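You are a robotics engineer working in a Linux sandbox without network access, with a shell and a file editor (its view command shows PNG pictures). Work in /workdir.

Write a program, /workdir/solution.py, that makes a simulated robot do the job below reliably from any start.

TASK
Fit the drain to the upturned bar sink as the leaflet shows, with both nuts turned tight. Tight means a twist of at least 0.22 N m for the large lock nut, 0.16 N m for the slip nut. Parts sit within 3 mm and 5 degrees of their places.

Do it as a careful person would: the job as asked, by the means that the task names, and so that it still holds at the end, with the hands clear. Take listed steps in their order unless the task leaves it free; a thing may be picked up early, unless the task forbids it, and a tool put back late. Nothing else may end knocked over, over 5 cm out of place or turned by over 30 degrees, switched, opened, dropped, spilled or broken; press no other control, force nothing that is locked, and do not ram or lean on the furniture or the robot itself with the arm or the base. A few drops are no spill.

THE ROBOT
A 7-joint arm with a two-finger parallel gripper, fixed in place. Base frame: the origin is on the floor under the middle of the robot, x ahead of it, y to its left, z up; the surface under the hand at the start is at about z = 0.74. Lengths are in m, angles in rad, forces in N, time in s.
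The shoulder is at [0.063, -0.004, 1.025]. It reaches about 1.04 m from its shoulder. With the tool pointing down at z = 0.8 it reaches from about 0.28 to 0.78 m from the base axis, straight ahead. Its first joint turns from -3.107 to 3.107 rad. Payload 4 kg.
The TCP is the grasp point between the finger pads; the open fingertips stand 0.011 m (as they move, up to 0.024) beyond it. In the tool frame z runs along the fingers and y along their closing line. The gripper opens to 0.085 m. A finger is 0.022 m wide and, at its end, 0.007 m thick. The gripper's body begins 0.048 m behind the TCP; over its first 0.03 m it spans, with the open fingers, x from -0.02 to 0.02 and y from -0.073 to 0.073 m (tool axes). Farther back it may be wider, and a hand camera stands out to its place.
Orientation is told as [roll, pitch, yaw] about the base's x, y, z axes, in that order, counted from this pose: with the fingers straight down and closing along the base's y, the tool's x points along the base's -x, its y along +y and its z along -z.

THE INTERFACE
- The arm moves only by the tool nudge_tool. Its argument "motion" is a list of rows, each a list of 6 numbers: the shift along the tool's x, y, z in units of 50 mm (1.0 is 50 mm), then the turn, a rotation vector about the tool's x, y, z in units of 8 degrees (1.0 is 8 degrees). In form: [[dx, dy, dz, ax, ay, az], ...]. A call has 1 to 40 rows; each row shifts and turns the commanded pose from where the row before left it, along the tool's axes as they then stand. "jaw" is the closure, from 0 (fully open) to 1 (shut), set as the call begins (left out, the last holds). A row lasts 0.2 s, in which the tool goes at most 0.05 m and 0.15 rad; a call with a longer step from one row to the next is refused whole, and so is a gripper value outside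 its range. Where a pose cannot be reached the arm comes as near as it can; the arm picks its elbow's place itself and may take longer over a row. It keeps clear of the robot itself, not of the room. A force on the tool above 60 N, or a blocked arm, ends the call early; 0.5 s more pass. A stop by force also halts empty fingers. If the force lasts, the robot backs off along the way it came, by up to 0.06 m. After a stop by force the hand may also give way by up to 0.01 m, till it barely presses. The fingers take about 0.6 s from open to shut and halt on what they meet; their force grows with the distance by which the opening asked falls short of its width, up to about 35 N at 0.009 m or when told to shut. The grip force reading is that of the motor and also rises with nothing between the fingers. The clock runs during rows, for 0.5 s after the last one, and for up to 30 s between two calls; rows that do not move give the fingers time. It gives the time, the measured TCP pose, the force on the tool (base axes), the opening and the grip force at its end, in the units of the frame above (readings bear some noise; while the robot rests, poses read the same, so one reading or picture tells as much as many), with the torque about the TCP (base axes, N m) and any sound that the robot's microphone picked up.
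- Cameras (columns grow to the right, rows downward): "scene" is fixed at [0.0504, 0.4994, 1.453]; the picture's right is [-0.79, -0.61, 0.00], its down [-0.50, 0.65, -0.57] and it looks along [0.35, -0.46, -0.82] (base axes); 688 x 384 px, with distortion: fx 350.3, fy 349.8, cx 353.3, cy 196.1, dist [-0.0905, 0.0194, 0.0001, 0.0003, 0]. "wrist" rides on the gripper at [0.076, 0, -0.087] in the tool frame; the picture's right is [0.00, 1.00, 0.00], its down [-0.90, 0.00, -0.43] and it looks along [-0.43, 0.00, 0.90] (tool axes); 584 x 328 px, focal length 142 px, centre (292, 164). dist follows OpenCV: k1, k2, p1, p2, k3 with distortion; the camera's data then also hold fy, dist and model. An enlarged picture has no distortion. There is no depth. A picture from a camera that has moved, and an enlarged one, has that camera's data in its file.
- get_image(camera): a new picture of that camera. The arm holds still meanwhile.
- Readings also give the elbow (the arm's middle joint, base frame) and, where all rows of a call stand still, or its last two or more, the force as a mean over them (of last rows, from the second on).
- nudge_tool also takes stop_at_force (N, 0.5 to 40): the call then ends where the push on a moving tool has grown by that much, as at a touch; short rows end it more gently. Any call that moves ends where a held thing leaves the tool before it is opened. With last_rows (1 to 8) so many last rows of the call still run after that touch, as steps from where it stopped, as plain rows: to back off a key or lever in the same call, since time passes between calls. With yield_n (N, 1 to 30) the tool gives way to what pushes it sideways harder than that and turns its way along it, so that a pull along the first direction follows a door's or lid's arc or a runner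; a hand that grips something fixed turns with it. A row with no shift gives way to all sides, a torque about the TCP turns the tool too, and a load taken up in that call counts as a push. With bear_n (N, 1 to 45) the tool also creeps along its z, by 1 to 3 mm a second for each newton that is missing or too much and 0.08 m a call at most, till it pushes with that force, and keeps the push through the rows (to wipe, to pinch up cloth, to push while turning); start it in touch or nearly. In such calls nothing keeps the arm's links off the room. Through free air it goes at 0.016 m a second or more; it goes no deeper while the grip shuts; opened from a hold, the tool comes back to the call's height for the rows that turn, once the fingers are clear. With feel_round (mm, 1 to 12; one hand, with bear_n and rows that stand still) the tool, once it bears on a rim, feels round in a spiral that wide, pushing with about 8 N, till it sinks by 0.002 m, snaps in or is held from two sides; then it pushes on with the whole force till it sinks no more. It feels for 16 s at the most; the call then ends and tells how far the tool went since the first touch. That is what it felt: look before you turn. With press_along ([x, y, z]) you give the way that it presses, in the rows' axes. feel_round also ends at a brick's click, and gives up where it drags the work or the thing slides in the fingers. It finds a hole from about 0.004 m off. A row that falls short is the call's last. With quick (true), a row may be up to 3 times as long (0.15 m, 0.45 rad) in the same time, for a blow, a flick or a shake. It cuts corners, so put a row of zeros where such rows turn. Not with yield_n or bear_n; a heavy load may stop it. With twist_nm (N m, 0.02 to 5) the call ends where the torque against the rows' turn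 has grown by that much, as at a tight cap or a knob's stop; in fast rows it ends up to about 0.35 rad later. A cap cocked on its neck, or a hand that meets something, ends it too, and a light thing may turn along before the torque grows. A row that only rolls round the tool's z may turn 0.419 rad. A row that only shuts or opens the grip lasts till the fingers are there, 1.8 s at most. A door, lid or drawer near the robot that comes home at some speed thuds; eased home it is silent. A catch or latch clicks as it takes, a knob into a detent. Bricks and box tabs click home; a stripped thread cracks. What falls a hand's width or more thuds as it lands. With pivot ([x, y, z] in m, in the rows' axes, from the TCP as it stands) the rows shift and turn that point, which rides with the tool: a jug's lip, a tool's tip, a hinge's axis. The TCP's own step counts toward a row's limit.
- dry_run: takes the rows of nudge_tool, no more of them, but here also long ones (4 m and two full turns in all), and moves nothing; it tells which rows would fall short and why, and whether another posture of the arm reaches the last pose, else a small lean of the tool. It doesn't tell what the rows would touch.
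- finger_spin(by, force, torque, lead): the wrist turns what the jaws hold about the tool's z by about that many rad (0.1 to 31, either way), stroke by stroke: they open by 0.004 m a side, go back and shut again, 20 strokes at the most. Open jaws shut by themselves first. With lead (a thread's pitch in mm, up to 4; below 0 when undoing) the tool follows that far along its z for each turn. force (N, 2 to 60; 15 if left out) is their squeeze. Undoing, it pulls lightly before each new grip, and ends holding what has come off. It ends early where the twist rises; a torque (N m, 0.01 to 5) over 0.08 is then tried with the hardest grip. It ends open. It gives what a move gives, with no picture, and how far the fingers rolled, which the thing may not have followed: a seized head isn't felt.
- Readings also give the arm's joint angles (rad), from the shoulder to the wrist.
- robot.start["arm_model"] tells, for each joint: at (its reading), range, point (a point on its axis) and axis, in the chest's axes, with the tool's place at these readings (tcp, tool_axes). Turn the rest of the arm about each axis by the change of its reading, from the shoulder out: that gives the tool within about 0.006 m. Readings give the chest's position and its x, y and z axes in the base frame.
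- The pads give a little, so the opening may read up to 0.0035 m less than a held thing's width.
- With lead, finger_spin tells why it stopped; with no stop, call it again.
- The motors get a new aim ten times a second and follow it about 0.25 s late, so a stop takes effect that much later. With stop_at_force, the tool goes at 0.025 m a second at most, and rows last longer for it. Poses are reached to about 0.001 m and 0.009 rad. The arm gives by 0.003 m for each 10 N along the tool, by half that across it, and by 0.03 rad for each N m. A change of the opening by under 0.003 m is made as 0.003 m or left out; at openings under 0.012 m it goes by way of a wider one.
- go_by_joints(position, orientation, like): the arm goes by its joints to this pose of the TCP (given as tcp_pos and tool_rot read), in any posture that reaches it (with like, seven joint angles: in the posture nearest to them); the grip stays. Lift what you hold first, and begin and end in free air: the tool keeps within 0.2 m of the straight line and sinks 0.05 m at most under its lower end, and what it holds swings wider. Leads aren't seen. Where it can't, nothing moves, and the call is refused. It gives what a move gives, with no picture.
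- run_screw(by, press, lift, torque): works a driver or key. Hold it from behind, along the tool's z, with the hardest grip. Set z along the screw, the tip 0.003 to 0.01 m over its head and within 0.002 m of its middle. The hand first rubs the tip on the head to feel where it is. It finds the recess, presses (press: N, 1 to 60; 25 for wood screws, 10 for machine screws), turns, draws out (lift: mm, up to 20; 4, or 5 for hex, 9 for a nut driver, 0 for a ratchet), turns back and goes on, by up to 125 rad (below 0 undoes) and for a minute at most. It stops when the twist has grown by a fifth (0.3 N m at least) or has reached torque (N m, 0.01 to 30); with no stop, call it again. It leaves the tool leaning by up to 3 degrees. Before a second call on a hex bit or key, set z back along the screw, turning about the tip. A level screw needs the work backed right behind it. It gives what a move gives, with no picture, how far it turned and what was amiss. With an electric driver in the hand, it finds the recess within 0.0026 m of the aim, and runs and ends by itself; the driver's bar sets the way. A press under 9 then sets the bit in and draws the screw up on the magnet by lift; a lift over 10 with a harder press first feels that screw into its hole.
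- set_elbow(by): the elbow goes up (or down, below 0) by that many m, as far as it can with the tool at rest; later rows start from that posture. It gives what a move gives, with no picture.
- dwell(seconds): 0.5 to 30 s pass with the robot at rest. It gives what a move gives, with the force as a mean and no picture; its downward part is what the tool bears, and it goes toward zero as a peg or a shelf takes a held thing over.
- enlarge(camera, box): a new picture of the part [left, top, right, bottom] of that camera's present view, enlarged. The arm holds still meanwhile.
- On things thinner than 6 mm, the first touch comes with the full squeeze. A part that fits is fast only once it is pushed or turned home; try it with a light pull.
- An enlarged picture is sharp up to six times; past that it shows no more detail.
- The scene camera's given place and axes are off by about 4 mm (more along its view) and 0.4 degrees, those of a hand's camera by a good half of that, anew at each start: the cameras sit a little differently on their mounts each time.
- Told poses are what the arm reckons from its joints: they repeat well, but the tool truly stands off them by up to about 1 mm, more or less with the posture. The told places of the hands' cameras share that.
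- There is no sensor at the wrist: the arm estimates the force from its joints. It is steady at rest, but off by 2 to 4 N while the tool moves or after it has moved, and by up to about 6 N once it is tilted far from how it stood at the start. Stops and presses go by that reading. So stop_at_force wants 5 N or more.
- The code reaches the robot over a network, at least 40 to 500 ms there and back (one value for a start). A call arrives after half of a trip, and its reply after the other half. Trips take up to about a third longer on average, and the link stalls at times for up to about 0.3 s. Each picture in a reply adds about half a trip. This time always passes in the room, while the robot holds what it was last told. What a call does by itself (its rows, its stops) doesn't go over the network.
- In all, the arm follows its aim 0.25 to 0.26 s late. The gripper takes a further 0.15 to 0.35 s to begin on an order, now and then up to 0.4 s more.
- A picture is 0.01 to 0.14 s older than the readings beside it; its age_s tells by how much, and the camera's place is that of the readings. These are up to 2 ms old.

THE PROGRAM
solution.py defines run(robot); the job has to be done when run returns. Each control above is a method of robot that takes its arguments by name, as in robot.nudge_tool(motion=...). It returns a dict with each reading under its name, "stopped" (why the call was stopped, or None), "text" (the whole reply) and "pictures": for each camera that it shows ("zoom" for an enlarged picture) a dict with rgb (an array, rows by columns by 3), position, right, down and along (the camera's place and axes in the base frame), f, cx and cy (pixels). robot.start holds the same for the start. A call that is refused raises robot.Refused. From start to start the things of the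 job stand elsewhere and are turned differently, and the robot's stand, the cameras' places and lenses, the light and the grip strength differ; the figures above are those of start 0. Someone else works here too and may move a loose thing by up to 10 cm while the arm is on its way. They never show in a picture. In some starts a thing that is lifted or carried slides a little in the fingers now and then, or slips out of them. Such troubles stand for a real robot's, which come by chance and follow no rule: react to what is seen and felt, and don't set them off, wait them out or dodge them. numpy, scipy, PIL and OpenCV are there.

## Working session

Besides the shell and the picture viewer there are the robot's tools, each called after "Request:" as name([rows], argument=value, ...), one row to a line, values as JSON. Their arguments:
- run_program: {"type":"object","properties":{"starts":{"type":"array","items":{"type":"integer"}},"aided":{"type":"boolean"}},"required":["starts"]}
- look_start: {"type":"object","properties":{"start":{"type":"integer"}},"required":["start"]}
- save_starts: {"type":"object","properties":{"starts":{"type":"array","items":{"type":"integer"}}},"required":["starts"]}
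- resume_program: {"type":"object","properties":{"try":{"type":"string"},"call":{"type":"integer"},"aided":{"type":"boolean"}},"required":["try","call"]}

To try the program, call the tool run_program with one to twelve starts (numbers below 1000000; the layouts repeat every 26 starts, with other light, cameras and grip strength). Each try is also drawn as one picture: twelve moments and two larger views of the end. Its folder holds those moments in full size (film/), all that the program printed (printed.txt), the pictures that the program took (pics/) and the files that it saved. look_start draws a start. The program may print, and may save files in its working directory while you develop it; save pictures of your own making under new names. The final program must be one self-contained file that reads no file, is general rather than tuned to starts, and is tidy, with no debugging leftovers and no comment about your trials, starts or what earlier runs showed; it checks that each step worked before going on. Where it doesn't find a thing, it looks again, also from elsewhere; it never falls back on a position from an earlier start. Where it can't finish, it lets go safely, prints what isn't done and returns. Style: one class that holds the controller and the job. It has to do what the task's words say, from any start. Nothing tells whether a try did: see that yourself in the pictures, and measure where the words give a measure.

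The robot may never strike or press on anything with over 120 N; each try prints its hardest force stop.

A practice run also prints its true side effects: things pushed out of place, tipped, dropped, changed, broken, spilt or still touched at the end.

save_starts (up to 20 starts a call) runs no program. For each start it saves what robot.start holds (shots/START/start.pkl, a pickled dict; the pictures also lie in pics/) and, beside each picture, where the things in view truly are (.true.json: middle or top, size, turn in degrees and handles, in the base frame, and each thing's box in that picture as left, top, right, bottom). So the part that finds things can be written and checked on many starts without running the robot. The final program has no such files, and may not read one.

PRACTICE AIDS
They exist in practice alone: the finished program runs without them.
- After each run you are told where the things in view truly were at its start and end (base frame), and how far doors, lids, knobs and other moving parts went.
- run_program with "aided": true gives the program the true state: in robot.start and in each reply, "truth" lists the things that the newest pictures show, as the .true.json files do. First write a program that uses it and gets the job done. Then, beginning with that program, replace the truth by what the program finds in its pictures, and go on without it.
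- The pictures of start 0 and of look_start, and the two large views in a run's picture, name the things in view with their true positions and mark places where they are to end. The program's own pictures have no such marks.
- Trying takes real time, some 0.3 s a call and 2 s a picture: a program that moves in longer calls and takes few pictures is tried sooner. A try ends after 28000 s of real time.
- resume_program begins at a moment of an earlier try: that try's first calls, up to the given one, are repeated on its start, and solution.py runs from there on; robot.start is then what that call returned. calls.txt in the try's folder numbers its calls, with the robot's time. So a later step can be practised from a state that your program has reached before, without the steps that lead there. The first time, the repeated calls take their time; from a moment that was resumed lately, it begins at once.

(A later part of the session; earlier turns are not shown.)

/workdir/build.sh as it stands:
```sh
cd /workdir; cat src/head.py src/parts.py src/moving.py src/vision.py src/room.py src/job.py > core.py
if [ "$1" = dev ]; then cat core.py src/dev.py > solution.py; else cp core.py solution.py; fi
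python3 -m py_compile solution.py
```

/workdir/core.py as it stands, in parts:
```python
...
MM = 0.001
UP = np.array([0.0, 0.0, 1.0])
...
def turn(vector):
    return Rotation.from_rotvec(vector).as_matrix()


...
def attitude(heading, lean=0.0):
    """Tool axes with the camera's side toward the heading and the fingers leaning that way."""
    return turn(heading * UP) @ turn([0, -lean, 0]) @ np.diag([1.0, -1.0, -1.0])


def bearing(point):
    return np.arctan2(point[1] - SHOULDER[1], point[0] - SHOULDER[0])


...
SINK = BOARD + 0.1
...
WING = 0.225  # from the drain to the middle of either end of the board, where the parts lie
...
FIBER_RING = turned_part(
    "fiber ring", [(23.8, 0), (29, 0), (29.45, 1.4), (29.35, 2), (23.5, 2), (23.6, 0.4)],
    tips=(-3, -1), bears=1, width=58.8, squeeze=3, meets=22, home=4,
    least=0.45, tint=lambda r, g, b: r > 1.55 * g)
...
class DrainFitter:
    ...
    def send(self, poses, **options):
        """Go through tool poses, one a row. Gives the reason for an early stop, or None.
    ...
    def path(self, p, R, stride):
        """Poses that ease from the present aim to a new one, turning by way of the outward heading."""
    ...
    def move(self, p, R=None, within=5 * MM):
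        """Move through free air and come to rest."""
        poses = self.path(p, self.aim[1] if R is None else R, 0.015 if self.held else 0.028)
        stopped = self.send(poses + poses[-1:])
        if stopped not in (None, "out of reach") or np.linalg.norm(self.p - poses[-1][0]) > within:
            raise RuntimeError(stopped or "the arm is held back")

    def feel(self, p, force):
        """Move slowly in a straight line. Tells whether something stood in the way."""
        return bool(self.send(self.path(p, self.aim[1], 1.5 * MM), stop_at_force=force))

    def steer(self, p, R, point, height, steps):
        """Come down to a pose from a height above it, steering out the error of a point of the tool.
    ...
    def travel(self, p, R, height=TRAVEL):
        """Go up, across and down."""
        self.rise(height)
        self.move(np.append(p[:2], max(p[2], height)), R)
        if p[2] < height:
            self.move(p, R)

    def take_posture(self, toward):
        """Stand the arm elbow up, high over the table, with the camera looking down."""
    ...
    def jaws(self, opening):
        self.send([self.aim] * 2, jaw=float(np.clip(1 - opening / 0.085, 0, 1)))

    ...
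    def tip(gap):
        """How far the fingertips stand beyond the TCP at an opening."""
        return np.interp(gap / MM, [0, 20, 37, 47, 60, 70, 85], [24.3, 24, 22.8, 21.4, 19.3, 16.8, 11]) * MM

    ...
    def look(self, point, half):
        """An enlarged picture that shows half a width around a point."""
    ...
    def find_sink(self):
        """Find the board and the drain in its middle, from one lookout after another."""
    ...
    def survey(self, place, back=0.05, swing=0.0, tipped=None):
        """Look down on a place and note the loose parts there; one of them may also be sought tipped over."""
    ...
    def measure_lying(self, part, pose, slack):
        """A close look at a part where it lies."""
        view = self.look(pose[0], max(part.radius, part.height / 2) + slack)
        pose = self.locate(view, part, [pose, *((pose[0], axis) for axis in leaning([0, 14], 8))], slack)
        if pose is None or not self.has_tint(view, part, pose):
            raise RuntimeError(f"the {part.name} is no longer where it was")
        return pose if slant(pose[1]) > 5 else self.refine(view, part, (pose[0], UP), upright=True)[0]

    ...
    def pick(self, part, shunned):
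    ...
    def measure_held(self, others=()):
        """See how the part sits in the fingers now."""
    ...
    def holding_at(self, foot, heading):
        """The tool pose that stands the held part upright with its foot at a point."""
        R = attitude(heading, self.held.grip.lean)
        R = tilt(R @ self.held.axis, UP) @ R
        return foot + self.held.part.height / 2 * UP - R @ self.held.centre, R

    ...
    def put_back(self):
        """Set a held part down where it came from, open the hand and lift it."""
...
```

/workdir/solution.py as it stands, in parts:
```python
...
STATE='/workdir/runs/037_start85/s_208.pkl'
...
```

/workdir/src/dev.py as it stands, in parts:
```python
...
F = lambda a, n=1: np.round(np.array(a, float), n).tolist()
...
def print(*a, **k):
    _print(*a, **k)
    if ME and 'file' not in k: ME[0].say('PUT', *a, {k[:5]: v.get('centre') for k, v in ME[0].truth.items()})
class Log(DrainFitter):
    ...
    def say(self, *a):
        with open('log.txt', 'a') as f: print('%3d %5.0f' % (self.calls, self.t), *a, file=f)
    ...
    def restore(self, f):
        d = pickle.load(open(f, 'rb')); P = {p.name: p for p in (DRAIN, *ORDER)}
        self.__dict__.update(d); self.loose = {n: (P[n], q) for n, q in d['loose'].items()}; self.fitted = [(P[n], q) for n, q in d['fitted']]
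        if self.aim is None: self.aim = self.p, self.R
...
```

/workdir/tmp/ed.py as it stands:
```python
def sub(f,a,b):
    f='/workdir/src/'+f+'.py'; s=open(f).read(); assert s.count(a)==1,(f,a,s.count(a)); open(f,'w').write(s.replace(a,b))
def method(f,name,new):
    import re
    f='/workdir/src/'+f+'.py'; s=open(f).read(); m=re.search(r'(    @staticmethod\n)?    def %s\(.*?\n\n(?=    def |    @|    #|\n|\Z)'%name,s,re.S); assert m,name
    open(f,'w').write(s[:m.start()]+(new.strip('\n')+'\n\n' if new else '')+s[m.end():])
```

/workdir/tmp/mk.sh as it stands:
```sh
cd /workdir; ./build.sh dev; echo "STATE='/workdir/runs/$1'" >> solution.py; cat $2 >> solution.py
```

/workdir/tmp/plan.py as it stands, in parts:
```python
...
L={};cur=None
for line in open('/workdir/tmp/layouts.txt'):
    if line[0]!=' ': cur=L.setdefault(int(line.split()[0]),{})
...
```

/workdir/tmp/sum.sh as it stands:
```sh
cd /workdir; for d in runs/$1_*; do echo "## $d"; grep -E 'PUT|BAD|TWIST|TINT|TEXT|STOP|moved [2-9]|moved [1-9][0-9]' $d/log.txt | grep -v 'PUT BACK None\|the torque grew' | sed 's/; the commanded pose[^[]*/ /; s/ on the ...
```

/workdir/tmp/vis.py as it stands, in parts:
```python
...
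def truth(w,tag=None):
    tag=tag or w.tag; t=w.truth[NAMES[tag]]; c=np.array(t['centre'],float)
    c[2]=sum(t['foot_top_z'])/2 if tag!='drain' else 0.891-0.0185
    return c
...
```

```bash
cd /workdir && grep -H "left the tool\|slipped out\|no longer where\|has shifted" runs/0[0-3]*/log.txt | grep -v "^runs/03[578]" | grep -v "PUT BACK stopped" | sed 's/; the commanded pose[^[]*/ /; s/ {.*//' | cut -c1-190 | head -50; echo; grep -H "moved [2-9]\.\|moved [1-9][0-9]" runs/02[6]*/log.txt runs/032*/log.txt | cut -c1-150
```

```text
runs/024_start42/log.txt: 59   138   STOP stopped in row 3: the held thing left the tool [0.3846, -0.6595, 0.8072] [-0.3, -0.2, -1.1] [-0.03, -0.21, -0.06] 0.0
runs/024_start43/log.txt:121   216 PUT BACK the lock nut is no longer where it was
runs/025_start40/log.txt:288   397   STOP stopped in row 3: the held thing left the tool [0.5758, -0.2659, 0.9092] [-1.9, 0.9, -1.2] [-0.19, -0.33, -0.02] 0.0
runs/025_start42/log.txt: 71   151   STOP stopped in row 3: the held thing left the tool [0.3788, -0.6429, 0.8113] [1.5, 0.7, -1.3] [-0.19, 0.04, -0.16] 0.0
runs/025_start43/log.txt:288   377   STOP stopped in row 3: the held thing left the tool [0.6246, -0.1184, 0.9092] [0.5, -1.2, -0.7] [0.31, -0.06, 0.1] 0.0
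runs/026_start54/log.txt:175   427 PUT BACK the collared washer is no longer where it was
runs/026_start56/log.txt:193   402 PUT BACK the collared washer is no longer where it was
runs/026_start60/log.txt: 63   126   STOP stopped in row 3: the held thing left the tool [0.655, -0.2003, 0.934] [0.9, 0.0, -2.3] [-0.05, -0.03, -0.07] 0.0486
runs/026_start60/log.txt: 77   156   STOP stopped in row 3: the held thing left the tool [0.6547, -0.2008, 0.9336] [-1.1, 0.9, -1.0] [-0.11, -0.16, 0.13] 0.0486
runs/026_start60/log.txt:100   203   STOP stopped in row 3: the held thing left the tool [0.6548, -0.2013, 0.9341] [0.1, 1.3, -1.6] [-0.26, -0.15, -0.03] 0.0486
runs/026_start60/log.txt:114   231   STOP stopped in row 3: the held thing left the tool [0.6541, -0.2013, 0.9335] [0.3, 0.3, -1.3] [-0.08, 0.12, -0.24] 0.0486
runs/026_start60/log.txt:137   277   STOP stopped in row 3: the held thing left the tool [0.6551, -0.2011, 0.9335] [0.1, 0.6, -2.1] [-0.09, 0.08, -0.01] 0.0486
runs/026_start60/log.txt:294   591 PUT BACK the collared washer is no longer where it was
runs/026_start61/log.txt:119   256 PUT BACK the lock nut is no longer where it was
runs/026_start62/log.txt: 80   154   STOP stopped in row 3: the held thing left the tool [0.6452, 0.1994, 0.9318] [0.1, 0.6, -0.8] [0.11, 0.15, -0.11] 0.0484
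runs/026_start62/log.txt:151   273   STOP stopped in row 8: the held thing left the tool [0.5687, 0.0173, 0.9122] [-0.2, 1.0, -1.0] [-0.03, 0.25, -0.18] 0.0481
runs/026_start62/log.txt:313   583 PUT BACK the slip nut is no longer where it was
runs/026_start62/log.txt:335   623   STOP stopped in row 7: the held thing left the tool [0.7426, 0.3536, 0.8838] [-0.2, 1.1, -0.9] [0.02, 0.12, -0.16] 0.0383
runs/026_start62/log.txt:363   671   STOP stopped in row 7: the held thing left the tool [0.7425, 0.3551, 0.8766] [-0.6, 0.5, -1.1] [-0.01, 0.06, -0.08] 0.0389
runs/026_start63/log.txt: 39    96   STOP stopped in row 2: the held thing left the tool [0.5172, 0.0399, 0.7898] [-0.4, 0.5, 3.7] [-0.25, -0.03, 0.05] 0.0061
runs/027_start60/log.txt: 22   162   STOP stopped in row 2: the held thing left the tool [0.6562, -0.2003, 0.8924] [-0.3, -0.2, -1.7] [-0.16, -0.42, -0.13] 0.0504
runs/032_start102/log.txt: 38    92   STOP stopped in row 2: the held thing left the tool [0.5148, 0.0418, 0.7901] [0.5, -1.1, 0.5] [0.29, 0.11, -0.05] 0.0067
runs/032_start83/log.txt:193   418 PUT BACK the collared washer is no longer where it was

runs/026_start54/log.txt:231   537   held [-0.7, 0.0, 28.0] [-0.0, -0.2] gap 32.0 moved 2.2
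runs/026_start62/log.txt: 43    98   held [-0.1, 25.0, 6.3] [-0.7, 0.0] gap 7.6 moved 11.9
runs/032_start102/log.txt: 40    94   held [1.5, 26.8, 37.8] [-4.7, -0.1] gap 6.7 moved 15.1
runs/032_start81/log.txt:112   220   held [0.0, -0.6, 21.9] [0.0, 0.1] gap 56.2 moved 6.3
runs/032_start83/log.txt:125   234   held [-0.1, 0.5, 19.1] [0.1, 0.0] gap 56.0 moved 3.3
runs/032_start84/log.txt:194   444   held [0.2, 0.2, 14.2] [0.6, -0.8] gap 35.6 moved 4.9
runs/032_start91/log.txt: 44    95   held [0.6, 25.0, 14.5] [0.3, 0.6] gap 7.7 moved 4.8
runs/032_start91/log.txt:255   490   held [-0.9, -0.1, 23.0] [9.1, 0.3] gap 46.4 moved 6.4
```

```bash
cd /workdir; awk '$1>=412 && $1<=436' runs/035_start83/log.txt | cut -c1-170
```

```text
412   871   TEXT out of reach, approached as far as the arm can: row 3 (row 3: joint 6 at its end (1 is at the shoulder); short by 0.011 m and 0.0 rad)
412   871 FAILED fiber ring the arm fell short of its aim
412   871 PUT BACK the arm fell short of its aim {'rubbe': [0.645, 0.158, 0.856], 'fiber': [0.669, -0.113, 0.762], 'colla': [0.577, 0.358, 0.761], 'flang': [0.568, 0.272,
413   872   TEXT out of reach, approached as far as the arm can: row 1 (row 1: joint 6 at its end (1 is at the shoulder); short by 0.008 m and 0.017 rad)
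413   872 FAILED fiber ring the arm fell short of its aim
413   872 PUT BACK the arm fell short of its aim {'rubbe': [0.645, 0.158, 0.856], 'fiber': [0.669, -0.113, 0.762], 'colla': [0.577, 0.358, 0.761], 'flang': [0.568, 0.272,
417   880   jaws 85 -> 85.1 Mz 0.02
419   883 survey {'rubbe': [642.0, 158.0, 864.0], 'tailp': [566.0, 272.0, 792.0], 'colla': [575.0, 358.0, 761.0]}
419   883 grip rubber gasket [633.4, 181.3, 882.2] open 22 swing 0.1 lean 0
420   889   jaws 22 -> 22.0 Mz -0.03
423   894   loc rubber gasket OK  0.61 [644.4, 158.0, 856.2] d [2.1, 0.2, -7.8] slant 0.7
423   894 grip rubber gasket [635.5, 181.6, 879.3] open 22 swing 0.1 lean 0
428   903   steer err [0.21, 0.19, 0.25] F [-0.1, 1.5, 1.6]
429   903   loc rubber gasket OK  0.62 [644.4, 157.9, 856.1] d [-0.1, -0.2, -0.3] slant 0.3
430   905   jaws 6 -> 8.0 Mz 0.32
432   906   loc rubber gasket OK  0.65 [643.8, 157.0, 876.5] d [-0.2, -0.7, 0.0] slant 0.5
432   906   held [-0.9, 26.0, 23.4] [-0.2, -0.4] gap 8.0 moved 0.7
434   914   TEXT heard: thud
434   914   STOP stopped in row 17: the held thing left the tool; the commanded pose is now the measured one [0.7122, -0.0624, 1.0244] [0.1, 2.3, 3.5] [-0.37, 0.2, -0.02]
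434   914 FAILED rubber gasket stopped in row 17: the held thing left the tool; the commanded pose is now the measured one
434   914 PUT BACK stopped in row 17: the held thing left the tool; the commanded pose is now the measured one {'rubbe': [0.757, -0.095, 0.763], 'fiber': [0.669, -0.113, 
```

```bash
cd /workdir && awk '$1>=104 && $1<=150' runs/032_start81/log.txt | cut -c1-150 | grep -v survey; echo; awk '$1>=118 && $1<=145' runs/032_start83/log.txt | cut -c1-150| grep -v survey; echo; awk '$1>=330 && $1<=372' runs/026_start62/log.txt | cut -c1-150| grep -v survey
```

```text
105   210   steer err [-0.2, 0.17, -0.44] F [0.9, 0.0, 0.7]
106   210   loc lock nut OK  0.87 [744.6, 15.0, 760.3] d [0.1, -0.1, 0.2] slant 0.3
107   212   jaws 48 -> 56.9 Mz 0.23
109   213   loc lock nut OK  0.88 [744.0, 15.3, 780.5] d [-0.1, 0.2, -0.3] slant 0.3
109   213   held [0.1, -0.2, 15.6] [0.0, 0.5] gap 56.9 moved 0.4
112   220   loc lock nut OK  0.83 [617.6, -151.2, 911.0] d [0.0, 0.4, -6.3] slant 0.4
112   220   held [0.0, -0.6, 21.9] [0.0, 0.1] gap 56.2 moved 6.3
114   222   loc drain OK  0.84 [654.5, -200.2, 872.7] d [0.1, -0.4, 0.3] slant 0.0
116   224   loc lock nut OK  0.82 [654.5, -200.3, 908.9] d [-0.3, 0.0, -0.1] slant 0.3
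116   224   held [-0.3, -0.6, 22.0] [0.0, -0.0] gap 56.2 moved 0.4
120   230   steer err [-0.8, -0.44, -0.05] F [0.2, 1.7, -1.5]
121   233   STOP stopped in row 13: the force on the tool changed by as much as was asked; the commanded pose now lies on the row's line, as far along
121   233   feel True off [0.04, 0.32, 6.72] F [-0.5, 1.4, -0.2]
122   235   jaws 71 -> 71.8 Mz 0.19
125   237   loc lock nut OK  0.81 [653.9, -200.4, 871.2] d [-0.5, -0.5, 5.5] slant 0.1
126   239   jaws 69 -> 68.3 Mz -0.02
129   249   feel False off [-0.31, -0.22, -0.29] F [-0.7, -0.7, 0.4]
130   251   jaws 48 -> 56.9 Mz 0.03
131   262   swing 1.50 -> -1.50 at -1.501 z 871.2 off [0.3, -0.6, 0.2] Mz 0.18 F [-0.8, -0.4, 0.7] gap 56.9
132   264   jaws 69 -> 69.0 Mz 0.17
133   269   swing -1.50 -> 1.50 at 1.501 z 870.2 off [-0.1, -0.8, 0.1] Mz 0.15 F [0.2, 0.8, -0.2] gap 69.0
134   270   jaws 48 -> 58.1 Mz 0.15
135   277   swing 1.50 -> -1.50 at -1.503 z 870.2 off [0.4, -0.4, 0.1] Mz 0.18 F [-0.8, 0.4, -0.8] gap 58.1
136   279   jaws 69 -> 69.0 Mz 0.18
137   284   swing -1.50 -> 1.50 at 1.497 z 869.3 off [-0.7, -0.0, -0.6] Mz 0.27 F [-0.4, 0.8, 0.0] gap 69.0
138   286   jaws 48 -> 57.7 Mz 0.23
139   293   swing 1.50 -> -1.50 at -1.503 z 869.3 off [0.2, -0.5, 0.0] Mz 0.19 F [0.7, 0.2, 0.4] gap 57.7
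140   294   jaws 69 -> 68.6 Mz 0.20
141   299   swing -1.50 -> 1.50 at 1.499 z 868.3 off [-0.3, -0.8, -0.2] Mz 0.07 F [0.4, 0.0, 0.1] gap 68.6
142   302   jaws 48 -> 56.2 Mz 0.07
143   310   swing 1.50 -> -1.50 at -1.503 z 868.3 off [-0.7, -0.1, -0.6] Mz 0.09 F [-0.2, 1.3, 1.9] gap 56.2
144   312   jaws 69 -> 69.4 Mz 0.08
145   317   swing -1.50 -> 1.50 at 1.501 z 867.4 off [-0.3, -0.5, -1.1] Mz 0.20 F [-0.7, 0.5, -0.7] gap 69.4
146   318   jaws 48 -> 57.7 Mz 0.10
147   326   swing 1.50 -> -1.50 at -1.503 z 867.4 off [-0.6, -0.8, -0.1] Mz 0.17 F [-3.6, 0.4, -0.2] gap 57.3
148   327   jaws 69 -> 69.4 Mz 0.14
149   332   swing -1.50 -> 1.50 at 1.499 z 866.4 off [-0.3, -0.3, -0.5] Mz 0.10 F [-0.2, 0.4, 0.1] gap 69.4
150   334   jaws 48 -> 58.1 Mz 0.11

118   223   steer err [0.05, 0.24, -0.03] F [-1.5, 0.7, 2.4]
119   223   loc lock nut OK  0.83 [554.7, -115.3, 760.1] d [0.1, -0.1, 0.0] slant 0.2
120   225   jaws 48 -> 56.4 Mz 0.05
122   226   loc lock nut OK  0.83 [554.9, -115.7, 780.4] d [0.0, -0.7, 0.0] slant 0.1
122   226   held [0.3, 0.7, 15.8] [0.3, 0.1] gap 56.4 moved 0.7
125   234   loc lock nut OK  0.77 [588.8, 126.4, 913.3] d [-0.3, 0.1, -3.3] slant 0.0
125   234   held [-0.1, 0.5, 19.1] [0.1, 0.0] gap 56.0 moved 3.3
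127   236   loc drain OK  0.76 [644.8, 99.8, 872.6] d [0.5, 0.2, 0.3] slant 0.0
129   238   loc lock nut OK  0.81 [644.8, 99.5, 909.1] d [0.1, 0.0, 0.2] slant 0.0
129   238   held [0.1, 0.5, 18.9] [0.1, -0.0] gap 56.0 moved 0.2
133   244   steer err [-0.46, -0.38, 0.27] F [-1.4, -0.2, 0.9]
134   247   STOP stopped in row 13: the force on the tool changed by as much as was asked; the commanded pose now lies on the row's line, as far along
134   247   feel True off [-0.03, -0.09, 6.69] F [-1.7, 1.1, 1.3]
135   248   jaws 71 -> 71.6 Mz 0.30
138   251   loc lock nut OK  0.75 [644.7, 99.6, 871.3] d [0.4, -0.1, 5.6] slant 0.3
139   253   jaws 69 -> 68.4 Mz -0.25
142   262   feel False off [-0.24, 0.2, 0.02] F [-0.5, 0.3, 2.2]
143   264   jaws 48 -> 56.8 Mz 0.12
144   272   swing 1.50 -> -1.50 at -1.504 z 871.3 off [0.8, 0.8, 0.5] Mz 0.25 F [1.7, 2.3, 4.5] gap 56.8
145   273   jaws 69 -> 69.2 Mz 0.13

330   618   steer err [0.25, -0.39, 0.08] F [-0.2, 0.5, -0.4]
331   618   loc slip nut OK  0.81 [755.0, 359.3, 761.6] d [-0.8, -0.3, -0.5] slant 0.1
332   620   jaws 39 -> 47.5 Mz -0.16
334   621   loc slip nut OK  0.76 [755.2, 359.3, 782.2] d [0.1, 0.3, 0.0] slant 0.2
334   621   held [-0.9, -0.2, 17.7] [11.3, 2.0] gap 47.5 moved 0.3
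335   623   STOP stopped in row 7: the held thing left the tool; the commanded pose is now the measured one [0.7426, 0.3536, 0.8838] [-0.2, 1.1, -0.9]
335   623 PUT BACK stopped in row 7: the held thing left the tool; the commanded pose is now the measured one {'rubbe': [0.645, 0.201, 0.856], 'fiber'
336   625   jaws 62 -> 62.5 Mz -0.14
343   637   loc slip nut BAD 0.42 [648.5, 200.6, 887.7] d [3.1, 1.1, -5.3] slant 1.9
343   637   loc slip nut BAD 0.38 [648.5, 201.2, 894.8] d [3.1, 1.7, -5.2] slant 1.5
345   640   loc slip nut OK  0.48 [646.7, 201.9, 885.8] d [1.3, 2.4, -7.2] slant 0.2
345   640   NO TINT slip nut
345   640   loc slip nut BAD 0.38 [646.0, 201.4, 889.5] d [0.6, 1.9, -10.5] slant 4.7
346   642   jaws 85 -> 85.1 Mz -0.29
349   646 grip slip nut [743.6, 365.6, 779.0] open 62 swing -1.0 lean 35
350   649   jaws 62 -> 62.5 Mz -0.29
353   654   loc slip nut OK  0.69 [753.5, 360.4, 761.9] d [0.2, 0.3, 0.4] slant 6.7
353   654 grip slip nut [750.4, 359.1, 778.8] open 62 swing 0.1 lean 5
358   665   steer err [0.12, 0.28, -0.11] F [0.1, 0.8, -0.2]
359   665   loc slip nut OK  0.84 [752.9, 360.4, 761.6] d [-0.5, -0.0, -0.3] slant 0.1
360   667   jaws 39 -> 46.8 Mz -0.17
362   668   loc slip nut OK  0.78 [752.7, 360.2, 781.5] d [-0.3, 0.4, -0.0] slant 0.4
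362   668   held [-0.8, -0.5, 17.3] [10.9, 1.9] gap 46.8 moved 0.5
363   671   STOP stopped in row 7: the held thing left the tool; the commanded pose is now the measured one [0.7425, 0.3551, 0.8766] [-0.6, 0.5, -1.1]
363   671 PUT BACK stopped in row 7: the held thing left the tool; the commanded pose is now the measured one {'rubbe': [0.645, 0.201, 0.856], 'fiber'
364   672   jaws 62 -> 61.6 Mz -0.07
371   685   loc slip nut BAD 0.44 [648.3, 200.7, 886.4] d [2.8, 1.2, -6.6] slant 1.7
371   685   loc slip nut BAD 0.34 [648.4, 201.4, 894.0] d [2.9, 1.9, -6.0] slant 0.8
```

```bash
cd /workdir && cat > tmp/flat1.py <<'EOF'

def run(robot):
    o = Log(robot); o.restore(STATE); o.aim = o.p, o.R
    part = FIBER_RING; pose = o.loose[part.name][1]
    o.take_posture(bearing(o.middle))
    h = bearing(pose[0]) - 1.4
    R = attitude(h)
    o.jaws(0.066); o.travel(pose[0] + 0.05 * UP, R)
    for mode, tips, sq, bear, lean in [('edge', 0.8, 5, 0, 0), ('edge', 0.3, 5, 0, 0), ('edge', 0.8, 9, 0, 0), ('edge', 0, 9, 0, 0), ('edge', 0.5, 3, 5, 0), ('edge', 0.5, 4, 12, 0), ('edge', 0.5, 3, 25, 0), ('wall', 0.3, 5.7, 0, 0),  ('wall', 0.3, 5.7, 8, 0), ('edge', 0.3, 3, 0, 0.3), ('edge', 0, 5, 0, 0.6), ('edge', -1, 3, 0, 0.7), ('wall', 0, 5.7, 0, 0.6)]:
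        width = 58.8 if mode == 'edge' else 5.7
        R = attitude(h, lean)
        o.jaws((width + (4 if mode == 'edge' else 10)) * MM)
        o.move(pose[0] + 0.05 * UP, attitude(h))
        pose = o.measure_lying(part, pose, 0.012)
        corner = np.array([-0.011 if lean else 0, 0, o.tip(width * MM)])
        p = np.append(pose[0][:2], SINK + tips * MM) - R @ corner + (0 if mode == 'edge' else 26.5 * MM) * R[:, 1] * np.sign(R[:, 1] @ (pose[0] - o.middle) + 1e-3)
        o.steer(p, R, np.zeros(3), 0.012, 3)
        z0 = o.p[2]
        if bear:
            o.send([o.aim] * 10, bear_n=bear); zb = o.p[2]
            o.send([o.aim] * 6, bear_n=bear, jaw=float(1 - (width - sq) / 85))
        else:
            o.jaws((width - sq) * MM)
        g1, z1, f1 = o.gap, o.p[2], o.force[2]
        o.take = o.aim
        o.send(o.path(p + 0.02 * UP, R, 0.004) + [(p + 0.02 * UP, R)] * 2)
        o.look(pose[0], 0.04)
        t = o.truth['fiber ring']
        print(mode, tips, sq, bear, lean, 'z', F([p[2] * 1e3, z0 * 1e3, z1 * 1e3]), 'F', f1, 'gap', g1, o.gap, 'ring', t['centre'], t['tilt'])
        o.feel(p + 0.001 * UP, 8)
        o.jaws((width + 10) * MM); o.move(o.aim[0] + 0.02 * UP)
        if bear:
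            o.take_posture(bearing(o.middle)); o.travel(pose[0] + 0.05 * UP, attitude(h))
        pose = np.array(o.truth['fiber ring']['centre']) * [1, 1, 0] + (SINK + MM) * UP, UP
EOF
sh tmp/mk.sh 037_start85/s_208.pkl tmp/flat1.py && echo built
```

```text
built
```

Request:
resume_program(try="runs/037_start85", call=208, aided=true)

```text
start 85: the program crashed; ended at 621 s after 109 calls; force stops 0; side effects: none; picture: runs/039_start85/film.png
truly, at the start (base frame, m): rubber gasket middle [0.515, 0.015, 0.764], turned -90.0 degrees; fiber ring middle [0.605, 0.015, 0.763], turned -90.0 degrees; collared washer middle [0.505, -0.368, 0.761], turned -153.0 degrees; flanged tailpiece middle [0.66, -0.42, 0.791], turned -103.0 degrees; large lock nut middle [0.695, 0.015, 0.76], turned -90.0 degrees; slip nut middle [0.589, -0.389, 0.761], turned 158.0 degrees
truly, at the end (base frame, m): rubber gasket middle [0.605, -0.261, 0.856], turned -26.0 degrees; fiber ring middle [0.611, -0.142, 0.855], turned 173.0 degrees; collared washer middle [0.505, -0.368, 0.761], turned -153.0 degrees; flanged tailpiece middle [0.66, -0.42, 0.791], turned -103.0 degrees; large lock nut middle [0.695, 0.015, 0.76], turned -90.0 degrees; slip nut middle [0.589, -0.389, 0.761], turned 158.0 degrees; upturned bar sink middle [0.605, -0.2, 0.822], turned -90.0 degrees; sink drain board middle [0.605, -0.2, 0.752], turned -90.0 degrees; leaflet middle [0.88, -0.2, 0.873], turned -90.0 degrees
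edge 0.8 5 0 0 z [874.3, 874.1, 875.7] F 3.7 gap 0.054 0.054 ring [0.607, -0.141, 0.855] 0
edge 0.3 5 0 0 z [873.8, 873.5, 875.7] F 3.0 gap 0.054 0.054 ring [0.607, -0.141, 0.855] 0
edge 0.8 9 0 0 z [874.3, 874.9, 876.3] F 3.8 gap 0.0501 0.0501 ring [0.607, -0.141, 0.855] 0
edge 0 9 0 0 z [873.5, 873.2, 876.4] F 5.5 gap 0.0504 0.0501 ring [0.608, -0.141, 0.855] 0
edge 0.5 3 5 0 z [874.0, 874.4, 875.6] F 4.0 gap 0.0552 0.0573 ring [0.609, -0.141, 0.855] 0
edge 0.5 4 12 0 z [874.0, 874.4, 875.6] F -2.1 gap 0.0552 0.0549 ring [0.608, -0.142, 0.855] 0
edge 0.5 3 25 0 z [874.0, 873.2, 874.6] F 5.9 gap 0.0567 0.0555 ring [0.61, -0.142, 0.855] 0
Traceback (most recent call last):
  File "solution.py", line 1014, in run
    o.jaws((width + 10) * MM); o.move(o.aim[0] + 0.02 * UP)
                               ~~~~~~^^^^^^^^^^^^^^^^^^^^^^
  File "solution.py", line 215, in move
    raise RuntimeError(stopped or "the arm is held back")
RuntimeError: the arm is held back
```

```bash
cd /workdir
python3 - <<'EOF'
import sys; sys.path.insert(0, '/workdir/tmp')
from ed import *
sub('parts', 'tips=(-3, -1), bears=1', 'tips=(-6.5, -4, -1), bears=1')
EOF
cat > tmp/carry1.py <<'EOF'

def run(robot):
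    o = Log(robot); o.find_sink()
    for side in (-1, 1):
        o.survey(o.middle + side * WING * o.board_axes[:, 0])
    part = FIBER_RING; bad = 0
    for k in range(14):
        try:
            o.put_back()
            if bad: o.take_posture(bearing(o.middle))
            o.pick(part, []); c0 = o.held.centre.copy()
            heading = bearing(o.middle)
            p, R = o.holding_at(o.middle + turn(heading * UP) @ [-0.05, 0.035, 0] + 0.911 * UP, heading)
            o.travel(p, R, p[2]); o.measure_held()
            o.say('CARRY', k, F(c0 * 1e3), F(o.held.centre * 1e3), F(np.degrees(o.held.axis[:2])))
        except o.mishaps as e:
            t = o.truth['fiber ring']; bad += 1
            o.say('FAILED', k, e, t['centre'], t['tilt'])
            if bad > 3: break
EOF
sh tmp/mk.sh none tmp/carry1.py && python3 tmp/plan.py | cut -c1-34 | tr '\n' ' '
```

```text
 0  0.3/10/-4.0  -1.2/ 0/-6.5  -0.  1  0.1/ 0/-4.0   1.6/ 0/-6.5  -0.  2  0.2/ 5/-4.0  -1.3/ 0/-6.5   0.  3  0.0/ 0/-4.0   1.5/ 0/-6.5   0.  4  0.2/ 0/-4.0  -1.3/ 0/-6.5  -0.  5  0.2/ 5/-4.0  -1.3/ 0/-6.5   0.  6  0.0/ 0/-4.0   1.5/ 0/-6.5   0.  7  0.0/ 0/-4.0   1.5/ 0/-6.5   0.  8  0.0/ 0/-4.0   1.5/ 0/-6.5  -0.  9 -0.1/10/-4.0   1.4/ 0/-6.5   0. 10  0.0/ 0/-4.0  -1.5/ 0/-6.5   0. 11 -0.1/10/-4.0   1.4/ 0/-6.5   0. 12  0.1/ 0/-4.0   1.6/ 0/-6.5  -0. 13  0.1/ 0/-4.0   1.6/ 0/-6.5   0. 14  0.2/ 0/-4.0  -1.3/ 0/-6.5  -0. 15  0.0/ 0/-4.0   1.5/ 0/-6.5   0. 16  0.4/10/-4.0  -1.1/ 0/-6.5   0. 17 -0.1/ 0/-4.0   1.4/ 0/-6.5   0. 18  0.2/ 5/-4.0  -1.3/ 0/-6.5   0. 19 -0.3/10/-4.0   1.3/ 0/-6.5   0. 20  0.0/ 0/-4.0   1.5/ 0/-6.5   0. 21 -0.1/10/-4.0   1.4/ 0/-6.5   0. 22  0.0/ 0/-4.0   1.5/ 0/-6.5   0. 23  0.2/ 0/-4.0  -1.3/ 0/-6.5  -0. 24  0.0/ 0/-4.0   1.4/ 0/-6.5   0. 25 -0.5/ 0/-4.0   1.1/ 0/-6.5   0. 
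```

Request:
run_program(starts=[62,81,83,84,91,54,105,106,107,108], aided=true)

```text
start 62: the program ran to its end; ended at 504 s after 221 calls; force stops 0; side effects: drain board is still touched; drain fiber is still touched; picture: runs/040_start62/film.png
truly, at the start (base frame, m): rubber gasket middle [0.735, -0.015, 0.764], turned 90.0 degrees; fiber ring middle [0.645, -0.015, 0.763], turned 90.0 degrees; collared washer middle [0.552, 0.472, 0.761], turned 107.0 degrees; flanged tailpiece middle [0.555, 0.415, 0.791], turned 90.0 degrees; large lock nut middle [0.569, 0.017, 0.76], turned -176.0 degrees; slip nut middle [0.712, 0.413, 0.761], turned 84.0 degrees; leaflet middle [0.368, 0.212, 0.873], turned 90.0 degrees
truly, at the end (base frame, m): rubber gasket middle [0.735, -0.015, 0.764], turned 90.0 degrees; fiber ring middle [0.634, 0.031, 0.759], turned -130.0 degrees; collared washer middle [0.552, 0.472, 0.761], turned 107.0 degrees; flanged tailpiece middle [0.555, 0.415, 0.791], turned 90.0 degrees; large lock nut middle [0.562, 0.014, 0.76], turned -177.0 degrees; slip nut middle [0.712, 0.413, 0.761], turned 84.0 degrees; sink drain board middle [0.645, 0.2, 0.752], turned 90.0 degrees; upturned bar sink middle [0.645, 0.2, 0.822], turned 90.0 degrees; leaflet middle [0.368, 0.212, 0.873], turned 90.0 degrees

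start 81: the program ran to its end; ended at 943 s after 378 calls; force stops 0; side effects: drain fiber is still touched; picture: runs/040_start81/film.png
truly, at the start (base frame, m): rubber gasket middle [0.565, 0.015, 0.764], turned -90.0 degrees; fiber ring middle [0.655, 0.015, 0.763], turned -90.0 degrees; collared washer middle [0.575, -0.388, 0.761], turned -54.0 degrees; flanged tailpiece middle [0.678, -0.375, 0.791], turned 165.0 degrees; large lock nut middle [0.745, 0.015, 0.76], turned -90.0 degrees; slip nut middle [0.618, -0.484, 0.761], turned -24.0 degrees; upturned bar sink middle [0.655, -0.2, 0.822], turned -90.0 degrees
truly, at the end (base frame, m): rubber gasket middle [0.565, 0.015, 0.764], turned -90.0 degrees; fiber ring middle [0.62, -0.151, 0.913], turned -6.0 degrees; collared washer middle [0.575, -0.388, 0.761], turned -54.0 degrees; flanged tailpiece middle [0.678, -0.375, 0.791], turned 165.0 degrees; large lock nut middle [0.745, 0.015, 0.76], turned -90.0 degrees; slip nut middle [0.618, -0.484, 0.761], turned -24.0 degrees; upturned bar sink middle [0.655, -0.2, 0.822], turned -90.0 degrees; sink drain board middle [0.655, -0.2, 0.752], turned -90.0 degrees; leaflet middle [0.93, -0.2, 0.873], turned -90.0 degrees

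start 83: the program ran to its end; ended at 912 s after 379 calls; force stops 0; side effects: drain fiber is still touched; picture: runs/040_start83/film.png
truly, at the start (base frame, m): rubber gasket middle [0.735, -0.115, 0.764], turned 90.0 degrees; fiber ring middle [0.645, -0.115, 0.763], turned 90.0 degrees; collared washer middle [0.577, 0.358, 0.761], turned -99.0 degrees; flanged tailpiece middle [0.568, 0.272, 0.791], turned 44.0 degrees; large lock nut middle [0.555, -0.115, 0.76], turned 90.0 degrees; slip nut middle [0.672, 0.386, 0.761], turned -85.0 degrees; leaflet middle [0.379, 0.112, 0.873], turned 92.0 degrees; upturned bar sink middle [0.645, 0.1, 0.822], turned 90.0 degrees; sink drain board middle [0.645, 0.1, 0.752], turned 90.0 degrees
truly, at the end (base frame, m): rubber gasket middle [0.734, -0.115, 0.764], turned 90.0 degrees; fiber ring middle [0.588, 0.127, 0.912], turned -155.0 degrees; collared washer middle [0.577, 0.358, 0.761], turned -99.0 degrees; flanged tailpiece middle [0.568, 0.272, 0.791], turned 44.0 degrees; large lock nut middle [0.554, -0.115, 0.76], turned 90.0 degrees; slip nut middle [0.672, 0.386, 0.761], turned -85.0 degrees; upturned bar sink middle [0.645, 0.1, 0.822], turned 90.0 degrees; sink drain board middle [0.644, 0.1, 0.752], turned 90.0 degrees; leaflet middle [0.379, 0.112, 0.873], turned 92.0 degrees

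start 84: the program ran to its end; ended at 993 s after 379 calls; force stops 0; side effects: drain fiber is still touched; picture: runs/040_start84/film.png
truly, at the start (base frame, m): rubber gasket middle [0.515, 0.015, 0.764], turned -90.0 degrees; fiber ring middle [0.605, 0.015, 0.763], turned -90.0 degrees; collared washer middle [0.514, -0.469, 0.761], turned 116.0 degrees; flanged tailpiece middle [0.73, -0.377, 0.791], turned -114.0 degrees; large lock nut middle [0.695, 0.015, 0.76], turned -90.0 degrees; slip nut middle [0.596, -0.374, 0.761], turned -164.0 degrees
truly, at the end (base frame, m): rubber gasket middle [0.515, 0.015, 0.764], turned -90.0 degrees; fiber ring middle [0.57, -0.151, 0.912], turned -5.0 degrees; collared washer middle [0.514, -0.469, 0.761], turned 116.0 degrees; flanged tailpiece middle [0.73, -0.377, 0.791], turned -114.0 degrees; large lock nut middle [0.695, 0.015, 0.76], turned -90.0 degrees; slip nut middle [0.596, -0.374, 0.761], turned -164.0 degrees; upturned bar sink middle [0.605, -0.2, 0.822], turned -90.0 degrees; sink drain board middle [0.605, -0.2, 0.752], turned -90.0 degrees; leaflet middle [0.875, -0.168, 0.873], turned -91.0 degrees

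start 91: the program ran to its end; ended at 835 s after 371 calls; force stops 0; side effects: drain fiber is still touched; picture: runs/040_start91/film.png
truly, at the start (base frame, m): rubber gasket middle [0.515, -0.035, 0.764], turned -90.0 degrees; fiber ring middle [0.605, -0.035, 0.763], turned -90.0 degrees; collared washer middle [0.521, -0.481, 0.761], turned -135.0 degrees; flanged tailpiece middle [0.746, -0.408, 0.791], turned 179.0 degrees; large lock nut middle [0.69, -0.057, 0.76], turned -23.0 degrees; slip nut middle [0.585, -0.49, 0.761], turned 2.0 degrees
truly, at the end (base frame, m): rubber gasket middle [0.515, -0.035, 0.764], turned -90.0 degrees; fiber ring middle [0.575, -0.197, 0.912], turned -40.0 degrees; collared washer middle [0.521, -0.481, 0.761], turned -135.0 degrees; flanged tailpiece middle [0.746, -0.408, 0.791], turned 179.0 degrees; large lock nut middle [0.69, -0.057, 0.76], turned -23.0 degrees; slip nut middle [0.585, -0.49, 0.761], turned 2.0 degrees; upturned bar sink middle [0.605, -0.25, 0.822], turned -90.0 degrees; sink drain board middle [0.605, -0.25, 0.752], turned -90.0 degrees; leaflet middle [0.884, -0.255, 0.873], turned -89.0 degrees

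start 54: the program ran to its end; ended at 966 s after 360 calls; force stops 0; side effects: none; picture: runs/040_start54/film.png
truly, at the start (base frame, m): rubber gasket middle [0.735, -0.115, 0.764], turned 90.0 degrees; fiber ring middle [0.645, -0.115, 0.763], turned 90.0 degrees; collared washer middle [0.532, 0.374, 0.761], turned -94.0 degrees; flanged tailpiece middle [0.555, 0.315, 0.791], turned 90.0 degrees; large lock nut middle [0.53, -0.093, 0.76], turned 131.0 degrees; slip nut middle [0.643, 0.271, 0.761], turned 49.0 degrees; leaflet middle [0.371, 0.078, 0.873], turned 89.0 degrees; upturned bar sink middle [0.645, 0.1, 0.822], turned 90.0 degrees; sink drain board middle [0.645, 0.1, 0.752], turned 90.0 degrees
truly, at the end (base frame, m): rubber gasket middle [0.735, -0.115, 0.764], turned 90.0 degrees; fiber ring middle [0.631, -0.038, 0.763], turned 134.0 degrees; collared washer middle [0.532, 0.374, 0.761], turned -94.0 degrees; flanged tailpiece middle [0.555, 0.315, 0.791], turned 90.0 degrees; large lock nut middle [0.53, -0.093, 0.76], turned 132.0 degrees; slip nut middle [0.643, 0.271, 0.761], turned 49.0 degrees; upturned bar sink middle [0.645, 0.1, 0.822], turned 90.0 degrees; sink drain board middle [0.645, 0.1, 0.752], turned 90.0 degrees; leaflet middle [0.371, 0.078, 0.873], turned 89.0 degrees; leaflet middle [0.421, -0.242, 0.56], turned 90.0 degrees

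start 105: the program ran to its end; ended at 921 s after 379 calls; force stops 0; side effects: drain fiber is still touched; picture: runs/040_start105/film.png
truly, at the start (base frame, m): rubber gasket middle [0.515, -0.035, 0.764], turned -90.0 degrees; fiber ring middle [0.605, -0.035, 0.763], turned -90.0 degrees; collared washer middle [0.518, -0.525, 0.761], turned 12.0 degrees; flanged tailpiece middle [0.748, -0.431, 0.791], turned 14.0 degrees; large lock nut middle [0.723, -0.057, 0.76], turned -29.0 degrees; slip nut middle [0.622, -0.526, 0.761], turned 36.0 degrees; upturned bar sink middle [0.605, -0.25, 0.822], turned -90.0 degrees; sink drain board middle [0.605, -0.25, 0.752], turned -90.0 degrees
truly, at the end (base frame, m): rubber gasket middle [0.515, -0.035, 0.764], turned -90.0 degrees; fiber ring middle [0.575, -0.199, 0.911], turned -27.0 degrees; collared washer middle [0.518, -0.525, 0.761], turned 12.0 degrees; flanged tailpiece middle [0.748, -0.431, 0.791], turned 14.0 degrees; large lock nut middle [0.723, -0.057, 0.76], turned -29.0 degrees; slip nut middle [0.622, -0.526, 0.761], turned 36.0 degrees; upturned bar sink middle [0.605, -0.25, 0.822], turned -90.0 degrees; sink drain board middle [0.605, -0.25, 0.752], turned -90.0 degrees; leaflet middle [0.88, -0.25, 0.873], turned -90.0 degrees

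start 106: the program ran to its end; ended at 548 s after 255 calls; force stops 0; side effects: drain fiber is still touched; picture: runs/040_start106/film.png
truly, at the start (base frame, m): rubber gasket middle [0.735, -0.115, 0.764], turned 90.0 degrees; fiber ring middle [0.645, -0.115, 0.763], turned 90.0 degrees; collared washer middle [0.532, 0.374, 0.761], turned -94.0 degrees; flanged tailpiece middle [0.555, 0.315, 0.791], turned 90.0 degrees; large lock nut middle [0.53, -0.093, 0.76], turned 131.0 degrees; slip nut middle [0.643, 0.271, 0.761], turned 49.0 degrees; leaflet middle [0.371, 0.078, 0.873], turned 89.0 degrees; upturned bar sink middle [0.645, 0.1, 0.822], turned 90.0 degrees
truly, at the end (base frame, m): rubber gasket middle [0.735, -0.115, 0.764], turned 90.0 degrees; fiber ring middle [0.611, 0.027, 1.038], turned 94.0 degrees; collared washer middle [0.532, 0.374, 0.761], turned -94.0 degrees; flanged tailpiece middle [0.555, 0.315, 0.791], turned 90.0 degrees; large lock nut middle [0.53, -0.093, 0.76], turned 132.0 degrees; slip nut middle [0.643, 0.271, 0.761], turned 49.0 degrees; upturned bar sink middle [0.645, 0.1, 0.822], turned 90.0 degrees; sink drain board middle [0.645, 0.1, 0.752], turned 90.0 degrees; leaflet middle [0.381, 0.106, 0.873], turned 89.0 degrees

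start 107: the program ran to its end; ended at 895 s after 379 calls; force stops 0; side effects: drain fiber is still touched; picture: runs/040_start107/film.png
truly, at the start (base frame, m): rubber gasket middle [0.565, 0.015, 0.764], turned -90.0 degrees; fiber ring middle [0.655, 0.015, 0.763], turned -90.0 degrees; collared washer middle [0.575, -0.388, 0.761], turned -54.0 degrees; flanged tailpiece middle [0.678, -0.375, 0.791], turned 165.0 degrees; large lock nut middle [0.745, 0.015, 0.76], turned -90.0 degrees; slip nut middle [0.618, -0.484, 0.761], turned -24.0 degrees; upturned bar sink middle [0.655, -0.2, 0.822], turned -90.0 degrees
truly, at the end (base frame, m): rubber gasket middle [0.565, 0.015, 0.764], turned -90.0 degrees; fiber ring middle [0.618, -0.152, 0.912], turned -17.0 degrees; collared washer middle [0.575, -0.388, 0.761], turned -54.0 degrees; flanged tailpiece middle [0.678, -0.375, 0.791], turned 165.0 degrees; large lock nut middle [0.745, 0.015, 0.76], turned -90.0 degrees; slip nut middle [0.618, -0.484, 0.761], turned -24.0 degrees; upturned bar sink middle [0.655, -0.2, 0.822], turned -90.0 degrees; sink drain board middle [0.655, -0.2, 0.752], turned -90.0 degrees; leaflet middle [0.93, -0.2, 0.873], turned -90.0 degrees

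start 108: the program ran to its end; ended at 837 s after 379 calls; force stops 0; side effects: drain fiber is still touched; picture: runs/040_start108/film.png
truly, at the start (base frame, m): rubber gasket middle [0.515, -0.085, 0.764], turned -90.0 degrees; fiber ring middle [0.605, -0.085, 0.763], turned -90.0 degrees; collared washer middle [0.484, -0.478, 0.761], turned -28.0 degrees; flanged tailpiece middle [0.695, -0.515, 0.791], turned -90.0 degrees; large lock nut middle [0.695, -0.085, 0.76], turned -90.0 degrees; slip nut middle [0.591, -0.488, 0.761], turned -108.0 degrees; upturned bar sink middle [0.605, -0.3, 0.822], turned -90.0 degrees
truly, at the end (base frame, m): rubber gasket middle [0.515, -0.085, 0.764], turned -90.0 degrees; fiber ring middle [0.578, -0.245, 0.912], turned -31.0 degrees; collared washer middle [0.484, -0.478, 0.761], turned -28.0 degrees; flanged tailpiece middle [0.695, -0.515, 0.791], turned -90.0 degrees; large lock nut middle [0.695, -0.085, 0.76], turned -90.0 degrees; slip nut middle [0.591, -0.488, 0.761], turned -108.0 degrees; upturned bar sink middle [0.605, -0.3, 0.822], turned -90.0 degrees; sink drain board middle [0.605, -0.3, 0.752], turned -90.0 degrees; leaflet middle [0.869, -0.3, 0.873], turned -89.0 degrees
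```

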